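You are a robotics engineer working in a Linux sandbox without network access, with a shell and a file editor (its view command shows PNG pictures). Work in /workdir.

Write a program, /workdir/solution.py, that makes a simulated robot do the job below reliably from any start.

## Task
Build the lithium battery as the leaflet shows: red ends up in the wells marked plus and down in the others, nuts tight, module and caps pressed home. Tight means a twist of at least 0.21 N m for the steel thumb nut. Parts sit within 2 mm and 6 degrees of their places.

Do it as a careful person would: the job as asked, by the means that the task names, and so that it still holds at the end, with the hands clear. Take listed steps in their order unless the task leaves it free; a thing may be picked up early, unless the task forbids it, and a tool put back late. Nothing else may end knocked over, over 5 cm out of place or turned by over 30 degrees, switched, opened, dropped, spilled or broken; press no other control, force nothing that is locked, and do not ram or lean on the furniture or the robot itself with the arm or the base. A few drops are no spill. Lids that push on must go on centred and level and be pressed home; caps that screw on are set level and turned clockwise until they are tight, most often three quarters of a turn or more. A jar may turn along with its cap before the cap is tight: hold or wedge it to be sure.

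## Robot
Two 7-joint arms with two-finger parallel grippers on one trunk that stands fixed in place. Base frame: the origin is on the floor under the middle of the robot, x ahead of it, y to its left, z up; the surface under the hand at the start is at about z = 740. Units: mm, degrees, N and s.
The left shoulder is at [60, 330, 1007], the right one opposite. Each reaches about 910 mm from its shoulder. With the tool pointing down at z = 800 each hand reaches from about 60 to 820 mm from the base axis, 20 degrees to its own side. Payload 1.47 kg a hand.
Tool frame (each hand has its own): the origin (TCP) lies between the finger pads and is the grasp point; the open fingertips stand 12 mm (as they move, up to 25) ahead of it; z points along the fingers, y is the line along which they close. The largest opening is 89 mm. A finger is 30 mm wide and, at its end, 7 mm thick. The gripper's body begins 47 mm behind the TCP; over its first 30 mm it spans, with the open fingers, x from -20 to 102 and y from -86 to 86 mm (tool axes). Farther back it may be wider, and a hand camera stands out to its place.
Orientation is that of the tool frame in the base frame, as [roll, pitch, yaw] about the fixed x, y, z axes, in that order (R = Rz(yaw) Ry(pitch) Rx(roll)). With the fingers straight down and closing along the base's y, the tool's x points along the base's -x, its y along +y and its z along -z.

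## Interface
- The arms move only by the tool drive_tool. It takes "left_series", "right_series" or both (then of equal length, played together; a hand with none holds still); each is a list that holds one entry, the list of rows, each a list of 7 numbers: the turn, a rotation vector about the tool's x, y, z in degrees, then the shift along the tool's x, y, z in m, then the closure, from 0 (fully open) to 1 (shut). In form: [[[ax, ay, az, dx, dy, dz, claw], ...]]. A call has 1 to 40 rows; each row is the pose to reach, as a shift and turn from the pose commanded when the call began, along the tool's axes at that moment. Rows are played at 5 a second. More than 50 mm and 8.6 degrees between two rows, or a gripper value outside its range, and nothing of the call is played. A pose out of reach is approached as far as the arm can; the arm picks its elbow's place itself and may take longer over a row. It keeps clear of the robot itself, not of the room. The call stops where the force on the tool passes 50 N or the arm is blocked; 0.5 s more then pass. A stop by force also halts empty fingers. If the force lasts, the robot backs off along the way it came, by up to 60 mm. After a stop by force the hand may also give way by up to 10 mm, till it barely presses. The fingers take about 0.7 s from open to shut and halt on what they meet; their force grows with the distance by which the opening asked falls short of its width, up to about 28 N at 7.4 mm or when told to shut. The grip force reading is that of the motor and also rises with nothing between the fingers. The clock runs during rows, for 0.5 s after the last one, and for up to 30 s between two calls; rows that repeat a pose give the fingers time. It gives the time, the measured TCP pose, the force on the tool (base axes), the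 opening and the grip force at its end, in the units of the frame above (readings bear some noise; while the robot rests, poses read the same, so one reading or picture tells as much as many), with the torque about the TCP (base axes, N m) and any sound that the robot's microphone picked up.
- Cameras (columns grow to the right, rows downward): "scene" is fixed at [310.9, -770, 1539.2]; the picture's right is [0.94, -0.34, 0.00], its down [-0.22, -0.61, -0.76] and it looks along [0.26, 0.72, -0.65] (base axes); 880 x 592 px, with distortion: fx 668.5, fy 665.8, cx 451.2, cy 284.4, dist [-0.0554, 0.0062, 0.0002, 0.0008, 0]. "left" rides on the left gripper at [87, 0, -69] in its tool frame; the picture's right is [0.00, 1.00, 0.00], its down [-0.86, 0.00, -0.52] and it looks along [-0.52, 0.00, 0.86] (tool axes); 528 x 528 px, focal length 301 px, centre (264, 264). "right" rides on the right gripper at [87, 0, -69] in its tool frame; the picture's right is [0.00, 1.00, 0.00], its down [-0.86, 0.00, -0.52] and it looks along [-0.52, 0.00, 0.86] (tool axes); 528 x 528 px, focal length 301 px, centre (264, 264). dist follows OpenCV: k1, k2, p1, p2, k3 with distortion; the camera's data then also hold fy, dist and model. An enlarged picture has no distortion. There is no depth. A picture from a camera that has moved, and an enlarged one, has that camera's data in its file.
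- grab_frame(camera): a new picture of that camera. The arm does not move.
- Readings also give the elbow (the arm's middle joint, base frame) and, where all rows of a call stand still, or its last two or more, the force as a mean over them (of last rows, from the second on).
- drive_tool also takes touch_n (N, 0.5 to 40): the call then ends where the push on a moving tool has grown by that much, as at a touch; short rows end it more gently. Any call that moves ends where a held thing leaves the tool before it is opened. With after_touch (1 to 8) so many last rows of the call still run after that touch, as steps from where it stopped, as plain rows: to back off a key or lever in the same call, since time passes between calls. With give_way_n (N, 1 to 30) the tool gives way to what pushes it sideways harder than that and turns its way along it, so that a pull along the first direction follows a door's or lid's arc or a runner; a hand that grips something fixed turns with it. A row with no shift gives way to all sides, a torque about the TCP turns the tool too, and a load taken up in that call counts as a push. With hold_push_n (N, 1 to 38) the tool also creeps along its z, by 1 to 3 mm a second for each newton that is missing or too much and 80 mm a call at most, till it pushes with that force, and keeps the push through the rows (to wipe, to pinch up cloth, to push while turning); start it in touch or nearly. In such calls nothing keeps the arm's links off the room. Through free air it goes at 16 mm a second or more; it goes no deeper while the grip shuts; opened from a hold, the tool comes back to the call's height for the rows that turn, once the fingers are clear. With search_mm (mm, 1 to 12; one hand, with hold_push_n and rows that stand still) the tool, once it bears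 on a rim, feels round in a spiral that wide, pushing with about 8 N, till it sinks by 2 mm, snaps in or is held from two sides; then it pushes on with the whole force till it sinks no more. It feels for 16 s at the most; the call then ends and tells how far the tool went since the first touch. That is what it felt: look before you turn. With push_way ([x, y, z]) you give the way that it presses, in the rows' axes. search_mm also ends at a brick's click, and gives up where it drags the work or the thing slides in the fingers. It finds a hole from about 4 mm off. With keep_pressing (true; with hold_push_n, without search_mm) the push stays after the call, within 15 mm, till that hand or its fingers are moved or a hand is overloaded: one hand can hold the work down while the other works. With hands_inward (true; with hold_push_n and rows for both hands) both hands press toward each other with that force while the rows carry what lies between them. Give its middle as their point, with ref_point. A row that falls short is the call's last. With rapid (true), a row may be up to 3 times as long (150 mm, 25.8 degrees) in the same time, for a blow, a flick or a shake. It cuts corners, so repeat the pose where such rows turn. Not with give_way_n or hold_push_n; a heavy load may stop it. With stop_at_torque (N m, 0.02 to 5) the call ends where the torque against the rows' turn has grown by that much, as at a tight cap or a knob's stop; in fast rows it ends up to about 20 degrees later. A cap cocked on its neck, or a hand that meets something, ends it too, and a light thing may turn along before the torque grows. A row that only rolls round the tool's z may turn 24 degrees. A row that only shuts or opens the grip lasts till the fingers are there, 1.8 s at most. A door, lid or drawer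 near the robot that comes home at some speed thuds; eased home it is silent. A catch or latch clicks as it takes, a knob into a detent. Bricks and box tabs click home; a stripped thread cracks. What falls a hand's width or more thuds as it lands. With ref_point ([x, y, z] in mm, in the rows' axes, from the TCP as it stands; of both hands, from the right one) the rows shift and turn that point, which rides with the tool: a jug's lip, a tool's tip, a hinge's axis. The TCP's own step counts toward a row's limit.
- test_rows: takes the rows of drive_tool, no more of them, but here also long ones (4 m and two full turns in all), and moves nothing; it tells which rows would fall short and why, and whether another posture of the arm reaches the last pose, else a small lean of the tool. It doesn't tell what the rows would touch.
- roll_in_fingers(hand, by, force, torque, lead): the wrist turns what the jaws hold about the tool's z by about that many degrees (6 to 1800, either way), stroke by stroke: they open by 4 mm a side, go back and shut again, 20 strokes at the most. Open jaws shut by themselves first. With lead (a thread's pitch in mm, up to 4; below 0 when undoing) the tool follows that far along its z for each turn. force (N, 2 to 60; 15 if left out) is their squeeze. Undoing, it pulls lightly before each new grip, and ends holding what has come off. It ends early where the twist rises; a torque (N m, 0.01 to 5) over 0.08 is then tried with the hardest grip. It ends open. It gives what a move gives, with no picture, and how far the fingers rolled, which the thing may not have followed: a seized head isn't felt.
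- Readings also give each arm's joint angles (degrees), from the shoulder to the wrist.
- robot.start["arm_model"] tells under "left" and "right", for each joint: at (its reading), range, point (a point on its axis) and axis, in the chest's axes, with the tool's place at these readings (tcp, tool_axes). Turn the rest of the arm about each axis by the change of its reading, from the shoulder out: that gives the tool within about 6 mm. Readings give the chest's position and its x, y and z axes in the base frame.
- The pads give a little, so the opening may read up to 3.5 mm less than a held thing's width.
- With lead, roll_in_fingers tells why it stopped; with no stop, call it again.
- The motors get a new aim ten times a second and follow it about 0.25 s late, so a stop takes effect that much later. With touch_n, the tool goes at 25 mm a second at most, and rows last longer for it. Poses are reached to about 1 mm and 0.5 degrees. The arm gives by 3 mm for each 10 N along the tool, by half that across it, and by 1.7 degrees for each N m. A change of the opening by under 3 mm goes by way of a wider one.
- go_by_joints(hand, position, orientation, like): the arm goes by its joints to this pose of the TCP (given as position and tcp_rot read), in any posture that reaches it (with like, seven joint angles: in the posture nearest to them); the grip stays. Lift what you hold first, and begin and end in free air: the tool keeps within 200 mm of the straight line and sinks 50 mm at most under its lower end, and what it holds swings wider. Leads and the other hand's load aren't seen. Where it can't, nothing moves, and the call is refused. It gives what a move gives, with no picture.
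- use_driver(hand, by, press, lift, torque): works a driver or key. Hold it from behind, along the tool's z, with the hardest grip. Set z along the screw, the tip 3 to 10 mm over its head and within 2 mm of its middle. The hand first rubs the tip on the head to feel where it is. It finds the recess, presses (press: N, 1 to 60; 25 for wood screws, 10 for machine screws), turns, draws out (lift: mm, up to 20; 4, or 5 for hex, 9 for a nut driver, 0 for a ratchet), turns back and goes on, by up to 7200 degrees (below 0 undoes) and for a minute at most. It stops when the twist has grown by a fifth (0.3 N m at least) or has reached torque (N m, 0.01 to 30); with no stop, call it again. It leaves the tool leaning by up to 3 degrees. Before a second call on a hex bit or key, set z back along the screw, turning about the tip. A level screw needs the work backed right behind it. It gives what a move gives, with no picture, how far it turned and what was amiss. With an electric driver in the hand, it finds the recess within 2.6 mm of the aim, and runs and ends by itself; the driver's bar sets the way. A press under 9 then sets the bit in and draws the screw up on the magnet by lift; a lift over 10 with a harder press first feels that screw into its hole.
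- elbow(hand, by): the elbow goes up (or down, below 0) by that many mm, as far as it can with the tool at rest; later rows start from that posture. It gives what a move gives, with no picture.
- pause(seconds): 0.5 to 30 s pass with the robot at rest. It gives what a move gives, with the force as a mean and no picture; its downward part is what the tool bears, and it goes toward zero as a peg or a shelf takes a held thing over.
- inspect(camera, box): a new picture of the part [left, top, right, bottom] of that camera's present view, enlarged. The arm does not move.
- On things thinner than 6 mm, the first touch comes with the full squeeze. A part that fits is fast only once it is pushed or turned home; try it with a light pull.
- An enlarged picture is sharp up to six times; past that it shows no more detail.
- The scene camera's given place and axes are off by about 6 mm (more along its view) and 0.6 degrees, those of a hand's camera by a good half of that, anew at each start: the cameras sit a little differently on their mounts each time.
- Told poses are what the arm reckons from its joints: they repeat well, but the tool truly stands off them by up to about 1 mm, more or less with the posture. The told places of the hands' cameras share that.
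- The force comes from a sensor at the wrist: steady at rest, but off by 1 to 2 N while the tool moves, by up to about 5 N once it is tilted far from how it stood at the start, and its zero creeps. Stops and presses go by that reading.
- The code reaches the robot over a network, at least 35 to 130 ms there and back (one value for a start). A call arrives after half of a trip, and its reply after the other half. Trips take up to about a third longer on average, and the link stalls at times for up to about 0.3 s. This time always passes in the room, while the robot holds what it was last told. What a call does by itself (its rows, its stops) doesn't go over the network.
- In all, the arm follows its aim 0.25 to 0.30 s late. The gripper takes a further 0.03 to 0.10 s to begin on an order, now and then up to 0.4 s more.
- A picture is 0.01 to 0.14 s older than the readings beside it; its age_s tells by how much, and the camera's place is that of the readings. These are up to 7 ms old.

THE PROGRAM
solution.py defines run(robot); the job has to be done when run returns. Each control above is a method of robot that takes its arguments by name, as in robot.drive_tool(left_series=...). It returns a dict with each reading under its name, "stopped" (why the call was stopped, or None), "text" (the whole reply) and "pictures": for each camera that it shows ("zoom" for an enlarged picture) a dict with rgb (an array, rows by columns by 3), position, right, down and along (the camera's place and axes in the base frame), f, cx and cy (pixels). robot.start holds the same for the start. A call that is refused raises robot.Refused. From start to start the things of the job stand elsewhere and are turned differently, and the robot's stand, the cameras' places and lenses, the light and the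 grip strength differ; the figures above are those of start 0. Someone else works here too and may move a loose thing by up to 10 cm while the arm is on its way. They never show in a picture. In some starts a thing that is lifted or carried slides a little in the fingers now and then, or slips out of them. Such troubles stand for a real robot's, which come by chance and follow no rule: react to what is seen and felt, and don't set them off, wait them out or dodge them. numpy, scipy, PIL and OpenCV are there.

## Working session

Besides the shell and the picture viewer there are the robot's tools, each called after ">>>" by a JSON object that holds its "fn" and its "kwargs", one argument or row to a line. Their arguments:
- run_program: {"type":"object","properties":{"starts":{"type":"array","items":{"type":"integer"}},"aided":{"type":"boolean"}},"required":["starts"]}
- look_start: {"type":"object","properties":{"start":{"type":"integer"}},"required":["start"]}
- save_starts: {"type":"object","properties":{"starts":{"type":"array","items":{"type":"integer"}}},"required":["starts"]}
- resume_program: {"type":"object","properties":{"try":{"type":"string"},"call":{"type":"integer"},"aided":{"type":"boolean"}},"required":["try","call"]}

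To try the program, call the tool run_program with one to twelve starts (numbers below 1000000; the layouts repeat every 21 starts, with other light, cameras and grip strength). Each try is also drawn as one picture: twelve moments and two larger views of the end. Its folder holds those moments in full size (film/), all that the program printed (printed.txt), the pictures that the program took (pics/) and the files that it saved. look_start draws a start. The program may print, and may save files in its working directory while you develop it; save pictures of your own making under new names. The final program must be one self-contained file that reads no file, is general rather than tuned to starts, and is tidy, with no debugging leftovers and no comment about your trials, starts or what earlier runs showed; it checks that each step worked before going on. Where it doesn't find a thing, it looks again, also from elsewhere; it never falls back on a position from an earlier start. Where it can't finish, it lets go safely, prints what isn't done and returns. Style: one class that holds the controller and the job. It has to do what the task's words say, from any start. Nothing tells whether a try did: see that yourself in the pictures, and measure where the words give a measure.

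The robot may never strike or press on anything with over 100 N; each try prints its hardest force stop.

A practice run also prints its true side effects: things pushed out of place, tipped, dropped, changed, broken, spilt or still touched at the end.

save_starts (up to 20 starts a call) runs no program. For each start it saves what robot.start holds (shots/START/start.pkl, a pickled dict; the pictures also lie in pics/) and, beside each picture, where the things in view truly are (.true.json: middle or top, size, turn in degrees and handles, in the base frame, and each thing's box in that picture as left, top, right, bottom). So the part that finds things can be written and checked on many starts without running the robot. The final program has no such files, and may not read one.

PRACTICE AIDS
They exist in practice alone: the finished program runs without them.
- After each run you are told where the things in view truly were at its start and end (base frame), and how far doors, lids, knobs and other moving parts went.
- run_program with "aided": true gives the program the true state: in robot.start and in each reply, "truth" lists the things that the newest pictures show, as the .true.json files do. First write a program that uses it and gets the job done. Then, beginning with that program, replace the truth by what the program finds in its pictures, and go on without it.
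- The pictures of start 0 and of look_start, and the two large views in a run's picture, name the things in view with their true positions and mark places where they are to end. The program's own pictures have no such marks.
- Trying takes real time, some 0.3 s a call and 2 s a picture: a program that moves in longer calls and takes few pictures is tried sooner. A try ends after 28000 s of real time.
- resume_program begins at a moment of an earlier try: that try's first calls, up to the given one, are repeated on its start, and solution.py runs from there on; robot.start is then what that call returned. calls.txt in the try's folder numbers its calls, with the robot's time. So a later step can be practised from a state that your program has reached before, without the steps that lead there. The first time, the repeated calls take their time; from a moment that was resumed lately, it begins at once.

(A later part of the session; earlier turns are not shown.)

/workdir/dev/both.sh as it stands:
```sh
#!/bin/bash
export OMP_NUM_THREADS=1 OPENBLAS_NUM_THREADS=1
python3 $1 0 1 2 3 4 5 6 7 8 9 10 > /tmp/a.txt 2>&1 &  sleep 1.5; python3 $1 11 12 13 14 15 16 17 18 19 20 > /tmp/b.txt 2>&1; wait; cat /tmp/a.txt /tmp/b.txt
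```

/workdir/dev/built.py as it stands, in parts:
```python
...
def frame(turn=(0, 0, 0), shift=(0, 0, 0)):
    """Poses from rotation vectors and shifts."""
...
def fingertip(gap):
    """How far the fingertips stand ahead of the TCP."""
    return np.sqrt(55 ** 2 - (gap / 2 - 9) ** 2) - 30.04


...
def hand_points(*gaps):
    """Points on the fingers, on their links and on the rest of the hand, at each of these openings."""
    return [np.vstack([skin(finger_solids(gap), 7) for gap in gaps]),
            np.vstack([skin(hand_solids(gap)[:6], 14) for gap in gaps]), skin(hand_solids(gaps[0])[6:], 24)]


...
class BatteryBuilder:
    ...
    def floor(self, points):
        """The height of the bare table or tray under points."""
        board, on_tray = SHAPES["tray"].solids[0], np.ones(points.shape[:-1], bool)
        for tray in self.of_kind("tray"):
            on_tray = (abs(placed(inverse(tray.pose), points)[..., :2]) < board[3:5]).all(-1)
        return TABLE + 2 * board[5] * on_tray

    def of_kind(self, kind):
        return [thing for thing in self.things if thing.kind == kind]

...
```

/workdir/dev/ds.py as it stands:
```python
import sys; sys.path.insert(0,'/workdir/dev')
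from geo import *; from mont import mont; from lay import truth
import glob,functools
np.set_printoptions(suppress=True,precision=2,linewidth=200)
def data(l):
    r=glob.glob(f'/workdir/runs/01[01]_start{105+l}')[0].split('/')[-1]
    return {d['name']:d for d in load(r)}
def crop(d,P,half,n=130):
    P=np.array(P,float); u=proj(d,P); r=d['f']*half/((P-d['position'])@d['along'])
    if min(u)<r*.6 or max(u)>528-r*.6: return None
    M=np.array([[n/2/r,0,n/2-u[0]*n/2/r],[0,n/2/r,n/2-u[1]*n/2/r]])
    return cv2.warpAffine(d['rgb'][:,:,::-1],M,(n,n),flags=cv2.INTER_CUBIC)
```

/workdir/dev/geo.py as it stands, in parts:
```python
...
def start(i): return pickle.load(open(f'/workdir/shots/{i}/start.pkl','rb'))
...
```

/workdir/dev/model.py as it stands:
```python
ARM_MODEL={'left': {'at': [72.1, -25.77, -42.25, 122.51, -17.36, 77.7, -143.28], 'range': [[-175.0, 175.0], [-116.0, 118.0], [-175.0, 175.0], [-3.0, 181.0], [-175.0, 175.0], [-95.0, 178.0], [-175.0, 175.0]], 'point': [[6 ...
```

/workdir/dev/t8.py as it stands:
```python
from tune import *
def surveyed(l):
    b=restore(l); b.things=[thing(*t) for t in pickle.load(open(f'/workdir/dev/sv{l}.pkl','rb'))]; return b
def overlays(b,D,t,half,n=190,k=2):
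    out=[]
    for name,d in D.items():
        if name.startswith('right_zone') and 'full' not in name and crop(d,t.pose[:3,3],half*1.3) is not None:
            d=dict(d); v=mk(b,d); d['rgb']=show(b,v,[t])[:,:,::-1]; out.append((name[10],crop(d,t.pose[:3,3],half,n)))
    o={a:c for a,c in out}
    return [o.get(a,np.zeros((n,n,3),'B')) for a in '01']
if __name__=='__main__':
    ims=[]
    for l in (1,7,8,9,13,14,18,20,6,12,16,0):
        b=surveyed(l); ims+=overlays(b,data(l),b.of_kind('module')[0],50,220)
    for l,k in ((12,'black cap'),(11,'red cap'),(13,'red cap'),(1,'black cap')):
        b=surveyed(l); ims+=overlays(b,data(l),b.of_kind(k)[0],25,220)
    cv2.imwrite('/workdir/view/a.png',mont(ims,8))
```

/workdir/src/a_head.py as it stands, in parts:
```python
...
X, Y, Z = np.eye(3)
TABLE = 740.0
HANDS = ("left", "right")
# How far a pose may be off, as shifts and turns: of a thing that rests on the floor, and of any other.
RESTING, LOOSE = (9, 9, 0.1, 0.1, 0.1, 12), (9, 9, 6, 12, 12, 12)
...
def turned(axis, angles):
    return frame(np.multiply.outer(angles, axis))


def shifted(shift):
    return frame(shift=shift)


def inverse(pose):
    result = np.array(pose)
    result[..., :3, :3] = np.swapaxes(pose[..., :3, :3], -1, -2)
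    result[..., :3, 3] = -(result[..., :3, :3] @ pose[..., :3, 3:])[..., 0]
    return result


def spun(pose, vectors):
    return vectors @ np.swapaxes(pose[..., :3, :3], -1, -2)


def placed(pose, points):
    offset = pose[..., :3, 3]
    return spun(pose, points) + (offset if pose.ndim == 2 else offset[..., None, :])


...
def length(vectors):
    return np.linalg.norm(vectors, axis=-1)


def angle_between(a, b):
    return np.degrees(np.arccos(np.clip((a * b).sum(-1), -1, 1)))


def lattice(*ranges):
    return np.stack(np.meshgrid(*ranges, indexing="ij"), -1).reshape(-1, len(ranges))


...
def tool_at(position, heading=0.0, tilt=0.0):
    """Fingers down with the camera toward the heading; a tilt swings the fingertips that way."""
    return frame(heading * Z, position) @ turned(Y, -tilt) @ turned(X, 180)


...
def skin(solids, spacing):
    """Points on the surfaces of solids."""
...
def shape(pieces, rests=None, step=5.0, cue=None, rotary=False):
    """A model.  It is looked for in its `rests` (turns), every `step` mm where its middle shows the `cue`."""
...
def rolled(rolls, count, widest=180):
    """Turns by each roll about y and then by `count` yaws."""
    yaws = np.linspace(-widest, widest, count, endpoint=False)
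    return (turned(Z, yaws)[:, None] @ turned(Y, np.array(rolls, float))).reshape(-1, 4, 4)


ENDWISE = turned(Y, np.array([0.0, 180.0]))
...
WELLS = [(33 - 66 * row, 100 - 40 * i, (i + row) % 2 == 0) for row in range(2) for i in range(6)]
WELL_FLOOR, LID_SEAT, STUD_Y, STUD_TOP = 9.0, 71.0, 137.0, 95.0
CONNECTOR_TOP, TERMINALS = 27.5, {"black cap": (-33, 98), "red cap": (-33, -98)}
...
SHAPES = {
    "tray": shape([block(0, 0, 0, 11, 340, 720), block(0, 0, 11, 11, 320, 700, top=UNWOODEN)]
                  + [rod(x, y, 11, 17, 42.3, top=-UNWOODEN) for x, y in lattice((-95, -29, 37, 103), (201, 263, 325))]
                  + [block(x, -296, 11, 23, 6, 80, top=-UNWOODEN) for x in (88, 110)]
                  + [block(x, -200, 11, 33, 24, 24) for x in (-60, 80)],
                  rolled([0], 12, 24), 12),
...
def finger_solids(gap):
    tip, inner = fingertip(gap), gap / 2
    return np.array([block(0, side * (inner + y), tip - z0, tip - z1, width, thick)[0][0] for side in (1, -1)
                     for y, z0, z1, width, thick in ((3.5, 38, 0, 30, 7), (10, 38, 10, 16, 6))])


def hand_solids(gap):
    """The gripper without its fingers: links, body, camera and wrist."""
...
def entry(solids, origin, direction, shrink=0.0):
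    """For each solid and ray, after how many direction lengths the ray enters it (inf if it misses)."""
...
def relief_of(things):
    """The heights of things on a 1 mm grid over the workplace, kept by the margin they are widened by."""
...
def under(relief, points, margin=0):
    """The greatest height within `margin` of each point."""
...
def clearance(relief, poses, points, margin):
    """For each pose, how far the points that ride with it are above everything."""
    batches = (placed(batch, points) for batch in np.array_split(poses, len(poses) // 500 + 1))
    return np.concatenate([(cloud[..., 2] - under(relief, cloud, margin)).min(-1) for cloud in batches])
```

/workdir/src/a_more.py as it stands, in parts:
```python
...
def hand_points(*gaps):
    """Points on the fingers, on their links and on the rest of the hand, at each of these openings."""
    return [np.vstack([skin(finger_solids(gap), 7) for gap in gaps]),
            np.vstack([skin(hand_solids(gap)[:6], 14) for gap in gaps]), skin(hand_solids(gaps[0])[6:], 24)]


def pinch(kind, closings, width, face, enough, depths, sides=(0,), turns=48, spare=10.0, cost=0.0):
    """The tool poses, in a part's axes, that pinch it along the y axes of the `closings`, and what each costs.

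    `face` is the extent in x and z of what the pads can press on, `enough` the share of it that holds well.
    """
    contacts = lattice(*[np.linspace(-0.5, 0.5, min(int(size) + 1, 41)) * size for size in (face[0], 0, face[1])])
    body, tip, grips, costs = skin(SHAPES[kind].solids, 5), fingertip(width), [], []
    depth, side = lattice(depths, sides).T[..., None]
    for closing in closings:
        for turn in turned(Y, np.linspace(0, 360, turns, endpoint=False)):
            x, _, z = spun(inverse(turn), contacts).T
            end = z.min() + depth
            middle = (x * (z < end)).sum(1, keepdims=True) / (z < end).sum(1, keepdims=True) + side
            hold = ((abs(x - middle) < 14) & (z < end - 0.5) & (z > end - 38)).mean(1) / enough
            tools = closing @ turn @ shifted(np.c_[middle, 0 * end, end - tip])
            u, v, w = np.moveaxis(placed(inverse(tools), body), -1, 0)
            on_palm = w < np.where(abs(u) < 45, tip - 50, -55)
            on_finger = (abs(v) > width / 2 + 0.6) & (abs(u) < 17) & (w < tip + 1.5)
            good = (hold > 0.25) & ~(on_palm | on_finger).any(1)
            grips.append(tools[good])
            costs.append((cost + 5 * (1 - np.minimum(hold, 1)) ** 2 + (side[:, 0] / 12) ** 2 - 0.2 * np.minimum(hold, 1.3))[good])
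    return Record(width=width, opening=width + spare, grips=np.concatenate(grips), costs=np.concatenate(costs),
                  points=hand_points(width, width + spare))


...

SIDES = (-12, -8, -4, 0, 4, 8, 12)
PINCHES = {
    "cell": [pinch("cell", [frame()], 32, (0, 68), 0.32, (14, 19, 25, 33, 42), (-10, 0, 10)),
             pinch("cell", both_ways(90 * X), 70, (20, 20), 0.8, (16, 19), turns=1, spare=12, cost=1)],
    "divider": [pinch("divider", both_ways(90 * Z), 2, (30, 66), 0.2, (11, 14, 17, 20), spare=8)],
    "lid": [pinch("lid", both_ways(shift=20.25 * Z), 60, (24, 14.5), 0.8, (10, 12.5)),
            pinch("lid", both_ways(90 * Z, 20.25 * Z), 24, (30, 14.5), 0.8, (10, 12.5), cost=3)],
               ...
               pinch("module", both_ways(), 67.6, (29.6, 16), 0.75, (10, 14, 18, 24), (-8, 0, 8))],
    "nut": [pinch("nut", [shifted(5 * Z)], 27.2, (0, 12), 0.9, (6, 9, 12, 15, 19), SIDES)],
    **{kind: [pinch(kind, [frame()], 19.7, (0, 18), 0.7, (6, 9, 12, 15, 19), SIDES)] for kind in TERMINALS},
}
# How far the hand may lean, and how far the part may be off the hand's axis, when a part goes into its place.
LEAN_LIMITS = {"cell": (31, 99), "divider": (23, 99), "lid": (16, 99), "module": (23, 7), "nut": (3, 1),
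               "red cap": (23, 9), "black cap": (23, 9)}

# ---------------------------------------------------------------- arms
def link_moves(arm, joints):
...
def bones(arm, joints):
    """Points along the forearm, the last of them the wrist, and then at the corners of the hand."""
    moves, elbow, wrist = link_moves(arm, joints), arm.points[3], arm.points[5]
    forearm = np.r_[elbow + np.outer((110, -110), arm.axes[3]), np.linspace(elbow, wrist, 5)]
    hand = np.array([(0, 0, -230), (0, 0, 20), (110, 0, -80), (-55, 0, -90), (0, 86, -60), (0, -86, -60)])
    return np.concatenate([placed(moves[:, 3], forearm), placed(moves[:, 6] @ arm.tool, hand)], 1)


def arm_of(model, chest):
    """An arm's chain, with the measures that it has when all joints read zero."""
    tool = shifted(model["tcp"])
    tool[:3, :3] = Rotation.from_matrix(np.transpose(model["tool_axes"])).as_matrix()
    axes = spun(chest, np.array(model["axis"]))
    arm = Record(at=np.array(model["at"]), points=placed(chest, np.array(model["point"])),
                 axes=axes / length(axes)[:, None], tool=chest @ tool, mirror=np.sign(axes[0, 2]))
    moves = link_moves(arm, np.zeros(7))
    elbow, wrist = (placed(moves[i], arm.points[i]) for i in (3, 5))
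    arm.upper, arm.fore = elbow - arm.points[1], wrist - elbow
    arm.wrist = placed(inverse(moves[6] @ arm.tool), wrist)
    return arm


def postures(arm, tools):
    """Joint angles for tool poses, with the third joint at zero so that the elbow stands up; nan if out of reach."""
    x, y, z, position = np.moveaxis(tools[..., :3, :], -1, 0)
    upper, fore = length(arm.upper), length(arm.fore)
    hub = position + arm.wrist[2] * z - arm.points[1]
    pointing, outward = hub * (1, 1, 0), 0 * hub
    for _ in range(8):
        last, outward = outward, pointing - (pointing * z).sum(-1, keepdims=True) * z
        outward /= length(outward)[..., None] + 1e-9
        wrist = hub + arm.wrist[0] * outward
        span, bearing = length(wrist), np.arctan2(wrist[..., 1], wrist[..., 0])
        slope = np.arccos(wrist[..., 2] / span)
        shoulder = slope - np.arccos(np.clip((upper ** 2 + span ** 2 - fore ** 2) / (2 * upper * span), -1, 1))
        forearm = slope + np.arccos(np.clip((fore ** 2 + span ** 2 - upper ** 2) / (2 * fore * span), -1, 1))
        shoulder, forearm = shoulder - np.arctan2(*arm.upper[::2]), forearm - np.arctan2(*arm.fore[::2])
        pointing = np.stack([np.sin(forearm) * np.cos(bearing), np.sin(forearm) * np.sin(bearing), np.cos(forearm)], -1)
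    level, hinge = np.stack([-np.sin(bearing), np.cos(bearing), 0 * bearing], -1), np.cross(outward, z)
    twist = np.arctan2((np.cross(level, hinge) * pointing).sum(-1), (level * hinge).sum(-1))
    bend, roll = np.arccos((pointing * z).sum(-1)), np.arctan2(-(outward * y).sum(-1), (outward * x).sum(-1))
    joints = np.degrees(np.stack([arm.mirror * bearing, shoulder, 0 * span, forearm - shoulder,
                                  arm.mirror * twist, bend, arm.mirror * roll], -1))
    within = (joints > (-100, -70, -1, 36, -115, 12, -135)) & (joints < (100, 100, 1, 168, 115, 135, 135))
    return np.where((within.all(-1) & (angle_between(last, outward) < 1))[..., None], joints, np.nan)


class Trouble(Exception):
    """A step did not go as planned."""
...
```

```bash
cd /workdir; python3 - <<'E'
s=open('src/a_more.py').read()
s=s.replace('''# How far the hand may lean''','''# The turns that leave a part as it was, and those in which it can be set down on the way.
TWINS = {kind: turned(Z, np.arange(0.0, 360, 15 if SHAPES[kind].rotary else 180 if kind == "divider" else 360))
         for kind in PINCHES}
PARK_TURNS = {**{kind: np.r_[ENDWISE, rolled([90], 8)] for kind in PINCHES}, "divider": np.zeros((0, 4, 4)),
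              "lid": rolled([0], 8), "module": rolled([36, -36, 90, -90, 180], 8)}
# How far the hand may lean''')
s=s.replace('''    """Points on the fingers, on their links and on the rest of the hand, at each of these openings."""
    return [np.vstack([skin(finger_solids(gap), 7) for gap in gaps]),
            np.vstack([skin(hand_solids(gap)[:6], 14) for gap in gaps]), skin(hand_solids(gaps[0])[6:], 24)]
''','''    """Points on the hand at each of these openings."""
    return Record(tips=skin(finger_solids(gaps[0])[::2], 99), fingers=skin(np.vstack([*map(finger_solids, gaps)]), 7),
                  links=skin(np.vstack([hand_solids(gap)[:6] for gap in gaps]), 14), body=skin(hand_solids(0)[6:], 24))
''')
open('src/a_more.py','w').write(s)
s=open('src/a_head.py').read()
s=s.replace('''TABLE = 740.0
HANDS = ("left", "right")
''','''TABLE, CRUISE = 740.0, 885.0
HANDS = ("left", "right")
OTHER = dict(zip(HANDS, HANDS[::-1]))
''')
s=s.replace('''def inverse(pose):''','''def raised(pose, height):
    return shifted(height * Z) @ pose


def inverse(pose):''')
open('src/a_head.py','w').write(s)
E
cat > src/f_plan.py <<'E'

    # ------------------------------------------------------------ planning

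    def room(self, hand, joints, relief):
        """By how much each posture keeps the arm off the things, the walls and the resting arm."""
        points = bones(self.arms[hand], joints)
        above = points[:, 2:7, 2] - under(relief, points[:, 2:7], 45) - 50
        apart = length(points[:, :, None] - self.arms[OTHER[hand]].resting).min(2) - 150
        return np.c_[above, apart, (self.walls - points[..., :2]).min(2)].min(1)

    def effort(self, hand, tools, points, relief, lift):
        """What it costs to come straight down to each tool pose, to take a part and to put one down; inf if it can't."""
        arm, keep = self.arms[hand], np.arange(len(tools))
        for passes in (lambda poses: clearance(relief, poses, points.tips, 2) > -1.5,
                       lambda poses: np.isfinite(postures(arm, poses) + postures(arm, raised(poses, lift)))[:, 0],
                       lambda poses: clearance(relief, poses, points.body, 12) > 7,
                       lambda poses: clearance(relief, poses, points.links, 4) > 3,
                       lambda poses: self.room(hand, postures(arm, poses), relief) > 0):
            keep = keep[passes(tools[keep])] if len(keep) else keep
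        costs, tools = np.full((2, len(tools)), np.inf), tools[keep]
        joints = postures(arm, tools).T
        near, around = (clearance(relief, tools, points.fingers, margin) for margin in (2, 6))
        cost = ((angle_between(tools[:, :3, 2], -Z) / 40) ** 2 + (joints[6] / 130) ** 4 + (joints[4] / 110) ** 2
                + (36 / joints[3]) ** 4 + (15 / joints[5]) ** 2 + 1.2 * (around < near - 3) * (around < 1.5)
                + 0.3 * np.clip(3.5 - near, 0, 9))
        for failed in self.failures:
            cost += 4 * (length((tools - failed)[:, :3, 3]) < 25) * (length((tools - failed)[:, :3, :3]).max(1) < 0.4)
        costs[:, keep] = np.where(near > [[1.5], [-1.5]], cost, np.inf)
        return costs

    @staticmethod
    def twins(kind, pose):
        """The poses that look the same as this one; a round part that lies gets some with a level y axis."""
        if SHAPES[kind].rotary and abs(pose[2, 2]) < 0.97:
            pose = pose @ turned(Z, np.degrees(np.arctan2(pose[2, 1], pose[2, 0])))
        return pose @ TWINS[kind]

    @staticmethod
    def lift(kind, pose):
        """How far a part is raised from a pose before it is carried off."""
        return max(CRUISE - placed(pose, SHAPES[kind].hull)[:, 2].min(), 50)

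    def efforts(self, kind, pose, relief, wanted, limits=(69, 999)):
        """The costs of holding a part in a pose, by purpose (take, put), twin, hand and grip."""
        twins, tables = self.twins(kind, pose), []
        sizes = np.cumsum([len(way.grips) for way in PINCHES[kind]])
        for way, chosen in zip(PINCHES[kind], np.split(np.broadcast_to(wanted, (2, sizes[-1])), sizes[:-1], 1)):
            upward = np.moveaxis(twins[:, 2, :3] @ way.grips[:, :3, :3], 0, 1)
            sound = ((-upward[..., 2] > np.cos(np.radians(limits[0]))) & (abs(upward[..., 1]) < 0.21)
                     & (abs(inverse(way.grips)[:, 0, 3]) < limits[1]))
            tables.append(np.full((2, len(twins), 2, len(way.grips)), np.inf))
            for side, hand in enumerate(HANDS):
                twin, grip = np.nonzero(sound & chosen[side])
                if len(grip):
                    tables[-1][:, twin, side, grip] = way.costs[grip] / 2 + self.effort(
                        hand, twins[twin] @ way.grips[grip], way.points, relief, self.lift(kind, pose))
        return np.concatenate(tables, -1)

    def parks(self, kind, relief, near):
        """Poses in which a part can be set down on free, even ground."""
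        model, poses = SHAPES[kind], []
        spots = placed(self.of_kind("tray")[0].pose, lattice(np.arange(-145, 200, 15), np.arange(-450, 451, 15), [0]))
        spots[:, 2] = self.floor(spots)
        ring = turned(Z, np.arange(0, 360, 45))[:, :3, 0]
        spots = spots[(self.floor(spots[:, None] + 22 * ring) == spots[:, 2:]).all(1)
                      & (under(relief, spots, 22) < spots[:, 2] + 1)]
        merit = sum(under(relief, spots, margin) < spots[:, 2] + 13 for margin in (30, 45, 60, 80, 100))
        merit = merit - length(spots[:, :2] - near[:2]) / 150
        for _ in range(20):
            spot = spots[merit.argmax()]
            merit[length(spots - spot) < 75] = -np.inf
            for turn in PARK_TURNS[kind]:
                pose = shifted(spot - spun(turn, model.hull)[:, 2].min() * Z) @ turn
                points = placed(pose, model.hull)
                if (under(relief, points, 6) < spot[2] + 1).all() and (self.floor(points) == spot[2]).all():
                    poses.append(pose)
        return poses

    def plan(self, things, goal, handicaps):
        """The first move of the cheapest way that brings one of the things to the goal, with stops if need be."""
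        kind, relief = things[0].kind, relief_of(self.things)
        reliefs = [self.relief_without(thing) for thing in things]
        finish = self.efforts(kind, goal, reliefs[0] if len(things) == 1 else relief, True, LEAN_LIMITS[kind])[0].min(0)
        starts = np.array([self.efforts(kind, thing.pose, around, True)[0].min(0) + handicap
                           for thing, around, handicap in zip(things, reliefs, handicaps)])
        starts[:, HANDS.index(OTHER[self.working])] += 0.7
        stops, puts, parks = [goal], finish[None], None
        for depth, wanted in enumerate((None, np.isfinite(finish) | np.isfinite(starts).any(0), True)):
            if depth:
                parks = parks or self.parks(kind, relief, (things[np.argmin(handicaps)].pose + goal)[:3, 3] / 2)
                tables = np.array([self.efforts(kind, park, relief, wanted).min(1) for park in parks])
                takes, sets = np.moveaxis(tables.reshape(-1, 2, *finish.shape), 1, 0)
                stops, puts = [goal] + parks, np.r_[finish[None], sets + np.inf]
                for _ in range(depth ** 2):
                    puts[1:] = sets + (takes + puts.min(0)).min((1, 2), keepdims=True) + REGRIP_COST
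            totals = starts + puts.min(0)
            if totals.min() < min(handicaps) + 9 + 12 * depth:
                break
        if not np.isfinite(totals.min()):
            raise Trouble(f"no way was found to bring the {kind} to its place")
        which, side, grip = np.unravel_index(totals.argmin(), totals.shape)
        stop, only = puts[:, side, grip].argmin(), np.zeros(finish.shape, bool)
        only[side, grip] = True
        ends = [self.twins(kind, pose)[self.efforts(kind, pose, around, only, limits)[1, :, side, grip].argmin()]
                for pose, around, limits in ((things[which].pose, reliefs[which], (69, 999)),
                                             (stops[stop], reliefs[which], (69, 999)))]
        way, grip = [(way, pose) for way in PINCHES[kind] for pose in way.grips][grip]
        return Record(thing=things[which], hand=HANDS[side], way=way, grip=grip, start=ends[0], end=ends[1],
                      final=stop == 0, cost=totals.min())

    def relief_without(self, thing):
        return relief_of([other for other in self.things if other is not thing])
E
python3 - <<'E'
s=open('/workdir/src/a_more.py').read()
s=s.replace('''# ---------------------------------------------------------------- arms''','''REGRIP_COST = 4.0


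def joined(base, part, pose):
    """The model of a base with an upright or upturned part fixed on it; edges under that part are left out."""
    solids, samples = part.solids.copy(), part.samples.copy()
    solids[:, :3], samples[:, :3] = placed(pose, solids[:, :3]), placed(pose, samples[:, :3])
    samples[:, 3:12] = spun(pose, samples[:, 3:12].reshape(-1, 3)).reshape(-1, 9)
    showing = np.isinf(entry(solids, base.samples[:, :3], Z, -0.5)).all(0)
    return shape([(base.solids, [base.samples[showing]]), (solids, [samples])], base.rests, base.step)


# ---------------------------------------------------------------- arms''')
s=s.replace('''    arm.wrist = placed(inverse(moves[6] @ arm.tool), wrist)
''','''    arm.wrist = placed(inverse(moves[6] @ arm.tool), wrist)
    arm.rest = postures(arm, tool_at(arm.points[1] * (0, 1.1, 0) + (340, 0, 1170)))
    arm.resting = bones(arm, arm.rest[None])[0]
''')
open('/workdir/src/a_more.py','w').write(s)
E
cat > dev/t10.py <<'E'
from t8 import *
from model import ARM_MODEL
def ready(l):
    b=surveyed(l); b.arms={h:arm_of(ARM_MODEL[h],shifted(1007.1*Z)) for h in HANDS}; b.failures=[]; b.working='left'
    b.walls=b.of_kind('tray')[0].pose[:2,3]+(430,575); return b
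def sim(l,verbose=False):
    b=ready(l); H=b.of_kind('holder')[0]; out=[]; T0=time.time(); n=0
    seats=[('cell',shifted([x,y,WELL_FLOOR+35])@ENDWISE[int(not up)]) for x,y,up in WELLS]+[('divider',shifted(42*Z)),('lid',shifted(LID_SEAT*Z))]
    seats+=[('nut',shifted([0,y,LID_SEAT+24])) for y in (STUD_Y,-STUD_Y)]+[('module',shifted((LID_SEAT+CONNECTOR_TOP+8)*Z))]+[(k,shifted([x,y,LID_SEAT+24.5])) for k,(x,y) in TERMINALS.items()]
    for kind,seat in seats:
        goal=H.pose@seat; s=[]
        for k in range(6):
            C=b.of_kind(kind); t0=time.time()
            try: m=b.plan(C,goal,[20*(t.pose[2,2]*goal[2,2]<.9)*(kind=='cell') for t in C])
            except Trouble as e: s.append('NOWAY'); m=Record(thing=C[0]); break
            b.working=m.hand; n+=1; A,B=m.start@m.grip,m.end@m.grip
            hold=[c for w in PINCHES[kind] for g,c in zip(w.grips,w.costs) if g is m.grip or np.array_equal(g,m.grip)][0]
            s.append(f"{m.hand[0]}{angle_between(A[:3,2],-Z):.0f}/{angle_between(B[:3,2],-Z):.0f}"+(f"w{m.way.width:.0f}" if len(PINCHES[kind])>1 and m.way is not PINCHES[kind][0] else '')+(f"h{hold:.1f}" if hold>.7 else '')+(f"[{time.time()-t0:.0f}s]" if time.time()-t0>3 else ''))
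            if verbose: print(kind,s[-1],m.start[:3,3],m.end[:3,3],m.cost,postures(b.arms[m.hand],A),postures(b.arms[m.hand],B))
            if m.final: break
            m.thing.pose=m.end
        b.things=[t for t in b.things if t is not m.thing]; H.shape=joined(H.shape,SHAPES[kind],seat)
        if s not in (['l0/0'],['r0/0']): out.append(kind[:3]+':'+'>'.join(s))
    print(l,H.pose[:2,3].round(),n,'moves %.0fs'%(time.time()-T0),' '.join(out),flush=True)
if __name__=='__main__':
    for l in map(int,sys.argv[1:]): sim(l,len(sys.argv)==2)
E
python3 dev/t10.py 16 | cut -c1-230
```

```text
cell l7/7[3s] [573.12 242.92 786.01] [517.77  62.12 794.97] -0.013511190102909937 [  9.72  26.31   0.   107.36  -0.29  53.82  -1.52] [ 30.33  27.12   0.   104.39   0.03  55.98   0.26]
cell l0/0 [513.36 225.29 786.01] [517.73  22.12 794.96] 0.029443121370490294 [ 13.    13.07   0.   128.94   0.02  38.    -6.3 ] [ 33.93  25.74   0.   108.01  -0.02  46.24 -41.11]
cell l0/0 [596.56 154.66 775.01] [517.7  -17.88 794.96] -0.01583884347757701 [ 18.09  29.89   0.   105.14   0.01  44.97 -23.34] [ 37.24  29.66   0.   101.74  -0.02  48.6  -37.8 ]
cell l8/8 [447.06 163.03 786.  ] [517.67 -57.88 794.95] 0.03159585632963338 [ 23.91  10.48   0.   131.02  -1.87  45.9   -8.98] [ 42.23  37.94   0.    87.21  -6.42  60.06 -44.36]
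cell l0/0 [504.19 372.13 775.  ] [517.63 -97.88 794.95] 0.038463364424726545 [ -5.42  11.58   0.   133.44  -0.01  34.97   1.74] [ 43.08  39.16   0.    85.99  -0.02  54.85 -31.96]
cell l0/0 [446.81 225.47 786.01] [ 517.6  -137.88  794.94] 0.05193351330730975 [ 15.12   2.87   0.   142.71   0.01  34.42   4.4 ] [ 45.64  45.11   0.    75.78  -0.02  59.11 -29.4 ]
cell l8/7 [380.74 163.02 786.01] [451.77  62.18 794.96] 0.04033744010622198 [ 27.44   0.86   0.   143.51   0.19  43.12   0.86] [ 32.75  17.18   0.   119.85   5.31  49.4   29.02]
cell l7/8 [252.79 170.91 786.01] [451.73  22.18 794.95] 0.07156609490215918 [ 39.32 -22.19   0.   164.63   0.4   45.05   1.87] [ 40.4   19.3    0.   115.47  -7.44  50.34 -44.64]
cell l8/8 [380.87 287.48 786.  ] [451.7  -17.82 794.95] 0.05076046230757944 [  7.53  -5.7    0.   151.09   0.07  42.11   0.33] [ 43.62  24.47   0.   109.05  -6.92  51.87 -41.89]
cell l7/8 [383.98 364.14 775.  ] [451.67 -57.82 794.94] 0.24592447724425426 [ -6.37  -5.67   0.   150.4    0.96  42.74   4.31] [ 46.13  28.99   0.    99.06  -4.26  58.59 -26.48]
cell l8/8 [314.64 163.02 786.01] [451.63 -97.82 794.94] 0.08123760730350646 [ 33.78 -10.56   0.   154.41  -1.29  43.61  -5.95] [ 49.75  32.94   0.    94.24  -7.34  57.32 -51.09]
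cell l15/15 [268.85 357.13 775.  ] [ 451.6  -137.82  794.93] 0.33930973295969413 [ -6.78 -22.59   0.   165.39  -0.82  52.19  -1.9 ] [ 53.58  46.25   0.    70.21  -9.14  75.87 -33.28]
divider l0/0 [ 420.84 -238.57  784.02] [484.68 -37.85 792.95] 1.2899655856479684 [57.6  49.52  0.   67.41 -0.02 63.08 57.63] [ 40.9   26.23   0.   104.83  -0.02  48.94 -49.13]
lid l0/0 [324.64 -37.82 750.9 ] [484.68 -37.85 821.95] 0.14612919247728812 [ 54.27  14.56   0.   132.19  -0.01  33.25  54.24] [ 40.9   24.09   0.   103.68  -0.02  52.23  40.86]
nut l0/0h1.1 [ 229.01 -152.18  751.  ] [484.79  99.14 845.97] 1.35668214125144 [ 70.68  23.82   0.   119.05   0.01  37.13   0.92] [ 28.53   9.01   0.   121.89  -0.02  49.09  -1.51]
nut r15/15 [ 292.05 -416.42  751.  ] [265.4  186.65 762.  ] 5.394095323324926 [-26.83  -9.04   0.   162.48  14.42  39.43  25.5 ] [68.98 41.17  0.   86.35 -1.69 67.4  -5.17]
nut r0/0 [265.4  186.65 762.  ] [ 484.55 -174.86  845.93] 0.030704012975938888 [ 68.32  30.46   0.   107.7   -0.    41.84  -6.68] [ 20.07   4.51   0.   129.38   0.    46.09   5.12]
module r8/7w68 [ 404.75 -352.37  769.  ] [484.67 -37.86 857.45] 0.21384262627677442 [ -3.76   2.93   0.   147.28   0.15  37.3    0.57] [ 32.78  19.44   0.   106.9    4.69  60.04  30.26]
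black cap r7/7 [ 383.26 -456.96  750.  ] [451.76  60.17 846.46] 0.2136670825637017 [-21.81   5.28   0.   147.16   1.42  35.03   5.04] [42.82 25.88  0.   98.13  5.79 61.61 39.86]
red cap r0/0 [ 580.11 -109.61  761.  ] [ 451.59 -135.83  846.43] 0.23210231032704595 [ 23.09  31.25   0.   106.34   0.    42.41  18.5 ] [ 26.61   1.13   0.   133.2    0.    45.66  26.66]
16 [485. -38.] 20 moves 27s cel:l7/7[3s] cel:l8/8 cel:l8/7 cel:l7/8 cel:l8/8 cel:l7/8 cel:l8/8 cel:l15/15 nut:l0/0h1.1 nut:r15/15>r0/0 mod:r8/7w68 bla:r7/7
```

```bash
cd /workdir; python3 - <<'E'
s=open('src/a_more.py').read()
s=s.replace("(100, 100, 1, 168,","(100, 100, 1, 174,")
s=s.replace('''    arm.resting = bones(arm, arm.rest[None])[0]
''','''    forearm = bones(arm, arm.rest[None])[0]
    arm.resting = np.r_[forearm, np.linspace(arm.points[1] - 250 * Z, arm.points[1], 4), [(arm.points[1] + forearm[2]) / 2]]
''')
open('src/a_more.py','w').write(s)
s=open('src/f_plan.py').read()
s=s.replace('''        cost = ((angle_between(tools[:, :3, 2], -Z) / 40) ** 2 + (joints[6] / 130) ** 4 + (joints[4] / 110) ** 2
                + (36 / joints[3]) ** 4 + (15 / joints[5]) ** 2 + 1.2 * (around < near - 3) * (around < 1.5)
                + 0.3 * np.clip(3.5 - near, 0, 9))
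''','''        cost = (angle_between(tools[:, :3, 2], -Z) / 35 + (joints[0] / 65) ** 4 + (36 / joints[3]) ** 4
                + (joints[4] / 110) ** 2 + (15 / joints[5]) ** 2 + (joints[6] / 130) ** 4
                + 1.2 * (around < np.minimum(near - 3, 1.5)) + 0.3 * np.clip(3.5 - near, 0, 9))
''')
s=s.replace('''                stops, puts = [goal] + parks, np.r_[finish[None], sets + np.inf]
''','''                sets = sets + length(np.array(parks)[:, None, None, :3, 3] - middle) / 400
                stops, puts = [goal] + parks, np.r_[finish[None], sets + np.inf]
''')
s=s.replace('''        stops, puts, parks = [goal], finish[None], None
''','''        stops, puts, parks, middle = [goal], finish[None], None, (things[np.argmin(handicaps)].pose + goal)[:3, 3] / 2
''').replace("self.parks(kind, relief, (things[np.argmin(handicaps)].pose + goal)[:3, 3] / 2)","self.parks(kind, relief, middle)")
open('src/f_plan.py','w').write(s)
E
time dev/both.sh dev/t5.py | cut -c1-330
```

```text
0 [4. 5. 5. 1. 2. 5.] d0.9 | cells 12 minq 0.71  | mod(318,-262,16) t36 q0.8 | red(721,-171,10) t180 q1.0 | bla(533,-311,21) t0 q1.0 | nut(735,-381,11) t180 q0.9 e0.9/180 | nut(702,-282,11) t0 q0.9 e0.9/0
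1 [4. 5. 5. 0. 2. 6.] d0.9 | cells 12 minq 0.65  | mod(668,-383,29) t0 q0.9 | red(460,-354,21) t0 q1.0 | bla(321,-95,10) t0 q1.0 | nut(405,-326,22) t0 q0.9 e1.0/0 | nut(650,-281,22) t0 q0.8 e1.2/0
2 [4. 6. 5. 1. 1. 6.] d1.0 | cells 12 minq 0.71  | mod(653,-272,18) t0 q1.0 | red(447,-383,21) t0 q1.0 | bla(625,-200,21) t0 q0.9 | nut(612,-467,11) t0 q0.9 e0.5/0 | nut(420,-461,13) t90 q0.6 e3.0/64
3 [4. 6. 4. 1. 1. 6.] d1.0 | cells 12 minq 0.71  | mod(631,-340,15) t90 q1.0 | red(554,-239,21) t0 q1.0 | bla(253,-346,21) t0 q1.0 | nut(613,-101,11) t0 q0.9 e1.2/0 | nut(370,-450,11) t180 q0.9 e0.7/180
4 [4. 5. 4. 0. 1. 6.] d0.9 | cells 12 minq 0.70  | mod(651,-419,18) t0 q0.9 | red(455,-301,21) t0 q1.0 | bla(669,-273,21) t0 q1.0 | nut(410,-286,22) t0 q0.9 e0.3/0 | nut(760,-45,11) t0 q0.9 e0.2/0
5 [4. 6. 4. 0. 1. 6.] d0.9 | cells 12 minq 0.64  | mod(719,-123,16) t36 q1.0 e6.1/36 | red(645,-305,21) t0 q1.0 | bla(649,-255,21) t0 q1.0 | nut(465,-293,22) t0 q0.9 e1.4/0 | nut(557,-416,13) t90 q0.8 e1.0/90
6 [4. 6. 5. 0. 2. 6.] d0.9 | cells 12 minq 0.72  | mod(622,-343,32) t16 q0.8 | red(322,-469,10) t0 q1.0 | bla(432,-478,10) t0 q1.0 | nut(626,-236,22) t0 q0.9 e1.1/0 | nut(269,-240,13) t65 q0.6 e6.0/90
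7 [4. 5. 4. 1. 1. 6.] d0.9 | cells 12 minq 0.79  | mod(791,-392,24) t27 q1.0 | red(509,-447,21) t0 q1.0 | bla(512,-375,21) t0 q1.0 | nut(774,-292,22) t0 q0.9 e0.9/0 | nut(672,-479,11) t0 q0.9 e0.9/0
8 [4. 6. 5. 0. 2. 6.] d0.8 | cells 12 minq 0.69  | mod(610,-179,16) t36 q0.8 | red(332,-324,21) t0 q1.0 | bla(246,-341,21) t0 q1.0 | nut(263,-262,22) t0 q0.9 e0.3/0 | nut(405,-457,11) t0 q0.9 e0.5/0
9 [4. 5. 5. 0. 2. 5.] d0.9 | cells 12 minq 0.72 [(90, 6.6)] | mod(540,-318,30) t2 q0.9 | red(427,-353,21) t0 q1.0 | bla(671,-307,21) t0 q1.0 | nut(689,-235,11) t0 q0.9 e2.2/0 | nut(382,-411,11) t0 q0.9 e2.1/0
10 [3. 5. 4. 1. 1. 5.] d0.9 | cells 12 minq 0.80  | mod(712,-377,16) t36 q1.0 | red(536,-339,21) t0 q1.0 | bla(486,-466,10) t0 q1.0 | nut(370,-289,22) t0 q0.9 e1.4/0 | nut(414,-441,22) t0 q0.9 e1.1/0
11 [4. 5. 5. 0. 1. 5.] d0.9 | cells 12 minq 0.76  | mod(598,-280,27) t36 q1.0 | red(695,-173,10) t90 q0.9 | bla(341,-273,21) t180 q0.8 | nut(369,-363,22) t0 q0.9 e0.5/0 | nut(469,-461,11) t0 q0.9 e0.4/0
12 [4. 6. 4. 0. 2. 6.] d0.9 | cells 12 minq 0.68  | mod(431,-385,29) t2 q0.8 | red(374,-302,21) t0 q1.0 | bla(612,-409,10) t90 q0.8 | nut(498,-361,22) t0 q0.9 e1.8/0 | nut(651,-303,22) t0 q0.8 e1.7/0
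13 [4. 6. 6. 1. 2. 6.] d0.9 | cells 12 minq 0.69  | mod(696,-220,27) t36 q0.9 | red(592,-374,10) t90 q1.0 | bla(808,-198,10) t0 q1.0 | nut(627,-266,22) t0 q0.9 e0.5/0 | nut(448,-316,22) t0 q0.9 e1.0/0
14 [4. 6. 5. 1. 2. 6.] d0.9 | cells 12 minq 0.69  | mod(452,-409,24) t31 q0.9 | red(576,-214,21) t0 q1.0 | bla(554,-339,21) t0 q1.0 | nut(395,-419,11) t83 q0.8 e4.0/90 | nut(592,-76,11) t78 q0.8 e2.7/70
15 [4. 5. 4. 1. 1. 6.] d0.8 | cells 12 minq 0.38 [(90, 8.3), (180, 67.4)] | MISSING module | red(468,-343,21) t0 q1.0 | bla(663,-325,21) t0 q1.0 | nut(647,-251,22) t0 q0.9 e1.6/0 | nut(508,-390,11) t0 q0.9 e2.1/0
16 [4. 5. 5. 1. 1. 6.] d0.9 | cells 12 minq 0.66  | mod(404,-353,28) t7 q0.9 | red(580,-110,21) t0 q1.0 | bla(383,-457,10) t0 q1.0 | nut(229,-152,11) t0 q0.9 e1.3/0 | nut(292,-416,11) t0 q0.9 e1.2/0
17 [4. 5. 5. 1. 1. 6.] d0.9 | cells 12 minq 0.66  | mod(649,-464,8) t180 q0.9 | red(738,-270,21) t0 q1.0 | bla(548,-462,10) t0 q1.0 | nut(795,-129,11) t0 q1.0 e0.6/0 | nut(496,-434,11) t0 q0.9 e1.0/0
18 [4. 6. 4. 0. 2. 6.] d0.9 | cells 12 minq 0.56  | mod(607,-249,32) t3 q0.9 | red(695,-150,10) t0 q1.0 | bla(677,-56,21) t0 q1.0 | nut(709,-191,11) t0 q0.9 e1.1/0 | nut(516,-367,13) t90 q0.8 e1.5/90
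19 [4. 6. 4. 1. 2. 5.] d0.9 | cells 12 minq 0.71 [(90, 6.8)] | mod(753,-287,19) t3 q0.9 | red(741,-141,10) t0 q1.0 | bla(435,-253,21) t0 q1.0 | nut(613,-425,11) t0 q0.9 e0.8/0 | nut(700,-351,22) t0 q0.9 e1.0/0
20 [4. 6. 4. 0. 1. 6.] d0.9 | cells 12 minq 0.68  | mod(753,87,26) t18 q1.0 | red(411,-193,21) t0 q1.0 | bla(421,-242,21) t0 q1.0 | nut(422,-139,22) t0 q0.9 e1.4/0 | nut(612,-180,22) t0 q0.9 e1.4/0
real	4m0.779s
user	7m29.162s
sys	0m11.088s
```

```bash
cd /workdir; time dev/both.sh dev/t10.py | cut -c1-420
```

```text
Still running in the background as job /tmp/bash_jobs.1000/0e5661f15cc5 (pid 4389).
```

```bash
cat /tmp/bash_jobs.1000/0e5661f15cc5/stdout /tmp/bash_jobs.1000/0e5661f15cc5/stderr | sed 's/\[[0-9]*s\]//g; s/cel://g'
```

```text
0 [584. -39.] 23 moves 109s l0/0 l8/7 l22/68>l0/0 r60/30>r60/30h0.8 l0/0w70h0.8>l30/60>l0/0 l8/8>l22/68>l0/0 nut:NOWAY mod:l29/7w68 red:NOWAY
1 [584. -40.] 21 moves 42s l0/0 l8/8 l15/15>l22/68>l0/0
2 [533. -89.] 18 moves 44s l0/0 l0/0 l0/0 l8/8 nut:r0/0h1.1 nut:NOWAY mod:r0/0w68 bla:r15/15
3 [483. -39.] 21 moves 64s l0/0 l0/0 l7/7 l30/60>l8/7 nut:NOWAY mod:r15/15w68>r38/16w68>r29/7w68 bla:r15/15
4 [635. -40.] 23 moves 47s l0/0 l8/8 l15/15>l22/68>r0/0 nut:r0/0>l0/0 nut:r15/15h1.1>r0/0
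5 [584. -40.] 23 moves 46s l0/0 l0/0 l0/0 l8/8 l15/15>l22/68>l0/0 nut:r37/52>r0/0 mod:r1/2w68h1.0>r29/8w68
6 [536. -88.] 25 moves 90s l0/0 l0/0 l7/8 l7/8>r60/30h0.8 r15/15>r22/68>r0/0 nut:r25/0>r38/52>l0/0>r0/0 mod:r10/8
7 [687. -89.] 20 moves 46s l15/15 r15/15 r7/7 r15/15 l7/8 l23/23 l22/23 l30/30 nut:r0/0>l0/0 nut:r8/8>r0/0 mod:NOWAY
8 [485. -39.] 22 moves 49s l0/0 l0/0 l0/0 l7/7 l15/15>l30/60>r0/0 mod:r9/9w68h1.2>r29/8w68 bla:r15/15
9 [584. -39.] 21 moves 46s l0/0 l7/7 l5/8>l22/68>l0/0 nut:r0/0h1.1 nut:r0/0h1.1 mod:r2/0
10 [585. -88.] 20 moves 34s l0/0 l0/0 l0/0 l7/7 l15/15 r8/8 l8/7 mod:r6/6w68h0.8>r29/7w68
11 [585. -40.] 25 moves 112s l0/0 l0/0 l8/8 mod:r14/22w68 bla:l30/60h2.0>l0/0>l0/0>l52/38h1.5>l0/0 red:r7/8h0.9>r67/23h1.2>r0/0
12 [584. -38.] 21 moves 54s l0/0 l0/0 l7/7 mod:r2/0w68 bla:r22/23h0.9>r60/30h1.5>r0/0
Traceback (most recent call last):
  File "/workdir/dev/t10.py", line 26, in <module>
    for l in map(int,sys.argv[1:]): sim(l,len(sys.argv)==2)
                                    ~~~^^^^^^^^^^^^^^^^^^^^
  File "/workdir/dev/t10.py", line 14, in sim
    try: m=b.plan(C,goal,[20*(t.pose[2,2]*goal[2,2]<.9)*(kind=='cell') for t in C])
           ~~~~~~^^^^^^^^^^^^^^^^^^^^^^^^^^^^^^^^^^^^^^^^^^^^^^^^^^^^^^^^^^^^^^^^^^
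  File "/workdir/dev/built.py", line 778, in plan
    sets = sets + length(np.array(parks)[:, None, None, :3, 3] - middle) / 400
                         ~~~~~~~~~~~~~~~^^^^^^^^^^^^^^^^^^^^^^
IndexError: too many indices for array: array is 1-dimensional, but 3 were indexed

real	10m17.560s
user	12m54.455s
sys	0m22.899s
```

```bash
cd /workdir; cat > dev/t11.py <<'E'
from off import *
rel=relief_of([])
def study(kind,centre,width,L,A,B):
    # A,B: roll angles of source and target
    M=SHAPES[kind]; tip=fingertip(width); P=hand_points(width,width+10); out=[]
    poses=[]
    for r in (A,B):
        T=turned(Y,float(r)); poses.append(shifted([500,0,740-spun(T,M.hull)[:,2].min()])@T)
    line=np.c_[np.zeros(41),np.zeros(41),np.linspace(-L/2,L/2,41)+centre]
    for th in np.arange(0,360,7.5):
        G=shifted(centre*Z)@turned(Y,th)@shifted(lattice(np.arange(-22,22.1,.5),[0],np.arange(-14,14.1,.5)-tip))
        tl=[(p@G) for p in poses]; tilt=[angle_between(t[0,:3,2],-Z) for t in tl]
        if max(tilt)>80: continue
        u,v,w=np.moveaxis(placed(inverse(G),line),-1,0); hold=((abs(u)<14.5)&(w<tip-.3)).mean(1)*L
        c=[clearance(rel,t,P.tips,0) for t in tl]; bd=np.minimum(*[clearance(rel,t,P.body,0) for t in tl])
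        s=''
        for sl in (1.5,-1.5,-4):
            ok=(c[0]>1.5)&(c[1]>sl)&(bd>5)
            s+=' %4.1f'%(hold*ok).max()
        k=(hold*((c[0]>1.5)&(c[1]>-1.5))).argmax()
        if '0.0  0.0  0.0' not in s: out.append(f'{tilt[0]:.0f}/{tilt[1]:.0f} th{th:.0f}{s} b{bd[k]:.0f}')
    print(kind,A,B,' | '.join(out))
study('nut',5,27.2,12,180,90); study('nut',5,27.2,12,90,0); study('nut',5,27.2,12,65,0);study('nut',5,27.2,12,180,65)
study('red cap',0,19.7,18,180,90); study('red cap',0,19.7,18,90,0)
E
python3 dev/t11.py
```

```text
nut 180 90 52/38 th52  1.5  5.6  8.8 b9 | 60/30 th60  3.5  9.4  9.4 b18 | 68/23 th68  8.2  8.2  8.2 b4
nut 90 0 52/38 th142 10.5 12.0 12.0 b10 | 60/30 th150 11.4 12.0 12.0 b18 | 67/23 th158 12.0 12.0 12.0 b4
nut 65 0 20/45 th135  8.8  8.8  8.8 b1 | 28/38 th142 12.0 12.0 12.0 b14 | 35/30 th150 12.0 12.0 12.0 b31 | 42/23 th158 12.0 12.0 12.0 b48 | 50/15 th165 12.0 12.0 12.0 b38 | 58/8 th172 12.0 12.0 12.0 b23 | 65/0 th180 12.0 12.0 12.0 b9 | 72/8 th188  9.1  9.1  9.1 b-6
nut 180 65 
red cap 180 90 52/38 th52  3.1  7.0 10.1 b9 | 60/30 th60  4.4  9.2 13.2 b19 | 68/23 th68  7.0 13.2 14.9 b4
red cap 90 0 52/38 th142  4.8  7.9 10.5 b9 | 60/30 th150  6.6  9.2 11.9 b19 | 67/23 th158  8.3 11.4 13.6 b4
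```

```bash
cd /workdir; python3 - <<'E'
s=open('src/a_more.py').read()
s=s.replace("depths, sides=(0,), turns=48, spare","depths, sides=(0,), turns=np.arange(0, 360, 7.5), spare")
s=s.replace("turned(Y, np.linspace(0, 360, turns, endpoint=False))","turned(Y, np.array(turns, float))")
s=s.replace("turns=1, spare=12","turns=[0], spare=12")
s=s.replace("cost + 5 * (1 - np.minimum(hold, 1)) ** 2 + (side[:, 0] / 12) ** 2 - 0.2 * np.minimum(hold, 1.3)","cost + 7 * (1 - np.minimum(hold, 1)) ** 2 + (side[:, 0] / 14) ** 2 - 0.2 * np.minimum(hold, 1.3)")
s=s.replace('''SIDES = (-12, -8, -4, 0, 4, 8, 12)
''','''def small_pinches(kind, middle, width, height, enough):
    """Plain pinches of a small round part, and finely spaced ones by a corner of the pads that can turn it over."""
    alike = kind, [shifted(middle * Z)], width, (0, height), enough
    return [pinch(*alike, (6, 9, 12, 15, 19), (-7, 0, 7)),
            pinch(*alike, np.arange(4, 17, 1.5), np.arange(-13, 14, 2), lattice((30, 60), (0, 90, 180, 270)).sum(1))]


''')
s=s.replace('''[pinch("nut", [shifted(5 * Z)], 27.2, (0, 12), 0.9, (6, 9, 12, 15, 19), SIDES)]''','''small_pinches("nut", 5, 27.2, 12, 0.9)''')
s=s.replace('''[pinch(kind, [frame()], 19.7, (0, 18), 0.7, (6, 9, 12, 15, 19), SIDES)]''','''small_pinches(kind, 0, 19.7, 18, 0.7)''')
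open('src/a_more.py','w').write(s)
s=open('src/f_plan.py').read()
s=s.replace("points.tips, 2) > -1.5","points.tips, 2) > -3.5").replace("[[1.5], [-1.5]]","[[1.5], [-3.5]]")
s=s.replace('''        cost = (angle_between(tools[:, :3, 2], -Z) / 35 + (joints[0] / 65) ** 4 + (36 / joints[3]) ** 4
                + (joints[4] / 110) ** 2 + (15 / joints[5]) ** 2 + (joints[6] / 130) ** 4
                + 1.2 * (around < np.minimum(near - 3, 1.5)) + 0.3 * np.clip(3.5 - near, 0, 9))
''','''        lean = angle_between(tools[:, :3, 2], -Z) / 55
        cost = (lean + lean ** 3 + 3 * abs(tools[:, 2, 1]) + (joints[0] / 65) ** 4 + (36 / joints[3]) ** 4
                + (joints[4] / 110) ** 2 + (15 / joints[5]) ** 2 + (joints[6] / 130) ** 4
                + 0.7 * (around < np.minimum(near - 3, 1.5)) + 0.25 * np.clip(3.5 - near, 0, 9))
''')
s=s.replace("wanted, limits=(69, 999)):","wanted, limits=(69, 999), askew=0.55):").replace("< 0.21)","< askew)")
s=s.replace("self.efforts(kind, park, relief, wanted).min(1)","self.efforts(kind, park, relief, wanted, askew=0.2).min(1)")
s=s.replace("np.array(parks)[:, None, None, :3, 3]","np.reshape(parks, (-1, 1, 1, 4, 4))[..., :3, 3]")
s=s.replace('''        ends = [self.twins(kind, pose)[self.efforts(kind, pose, around, only, limits)[1, :, side, grip].argmin()]
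                for pose, around, limits in ((things[which].pose, reliefs[which], (69, 999)),
                                             (stops[stop], reliefs[which], (69, 999)))]
''','''        ends = [self.twins(kind, pose)[self.efforts(kind, pose, reliefs[which], only)[purpose, :, side, grip].argmin()]
                for purpose, pose in enumerate((things[which].pose, stops[stop]))]
''')
open('src/f_plan.py','w').write(s)
s=open('dev/t10.py').read()
s=s.replace("shifted(42*Z)","shifted(48*Z)").replace("C=b.of_kind(kind); t0=time.time()","C=b.of_kind(kind); t0=time.time()\n            if not C: m=Record(thing=None); break\n            if kind=='cell' and FAST: m=Record(thing=C[0]); break")
s=s.replace("def ready","import os\nFAST=os.environ.get('FAST')\ndef ready").replace("if s not in (['l0/0'],['r0/0'])","if s not in (['l0/0'],['r0/0'],[])").replace("out.append(kind[:3]+':'+","out.append((kind[:3]+':')*(kind!='cell')+")
open('dev/t10.py','w').write(s)
E
export OMP_NUM_THREADS=1 OPENBLAS_NUM_THREADS=1; (FAST=1 python3 dev/t10.py 0 2 3 6 7 > /tmp/a.txt 2>&1 &  sleep 1.5; FAST=1 python3 dev/t10.py 11 12 13 14 17 18 20 > /tmp/b.txt 2>&1; wait; cat /tmp/a.txt /tmp/b.txt)
```

```text
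0 [584. -39.] 11 moves 66s nut:r60/30w27h0.8[23s]>r38/52>r0/0 mod:l29/7w68 red:r60/30w20[32s]>r60/30w20[6s]>r0/0
2 [533. -89.] 9 moves 27s nut:r0/0h1.6 nut:r33/30w27h3.8[22s]>r38/52>r0/0 mod:r0/0w68 bla:r7/8
3 [483. -39.] 11 moves 54s nut:l60/30w27h0.8[28s]>l38/52>r0/0 mod:r15/15w68[17s]>r38/16w68[4s]>r29/7w68 bla:r15/15
6 [536. -88.] 9 moves 30s nut:r17/8[24s]>r61/30w27[3s]>r0/0 mod:r15/8w68
7 [687. -89.] 10 moves 16s nut:r0/0[6s]>l0/0 nut:r8/8[5s]>r0/0 mod:r44/14w68h2.0>r36/0w68
11 [585. -40.] 11 moves 63s mod:r14/22w68 bla:r30/60w20h2.4[27s]>r30/60w20h1.5[4s]>l0/0 red:r7/8[24s]>r60/30w20h0.9[5s]>r0/0
12 [584. -38.] 8 moves 8s mod:r2/0w68 bla:r30/60w20h1.5[4s]>r0/0
13 [687.  13.] 9 moves 19s div:NOWAY lid:l8/7 nut:l15/15[8s]>l0/0 mod:r1/2w68[4s]>r43/7w68 bla:r15/15 red:r30/60w20h1.5[4s]>r0/0
14 [485. -40.] 8 moves 47s nut:r27/30w27h2.2[20s]>r38/52>l0/0 nut:NOWAY mod:r31/0
17 [686. -39.] 9 moves 50s div:r8/7 nut:r0/0[6s]>l0/0 nut:NOWAY mod:r60/30w68h4.1[14s]>r22/32w68>r36/0w68 bla:r8/7
18 [585.  12.] 9 moves 12s nut:r38/38[6s]>l0/0 nut:r37/52[3s]>r0/0 mod:r3/0
20 [635.  62.] 6 moves 18s div:l8/8 mod:NOWAY bla:r8/7
```

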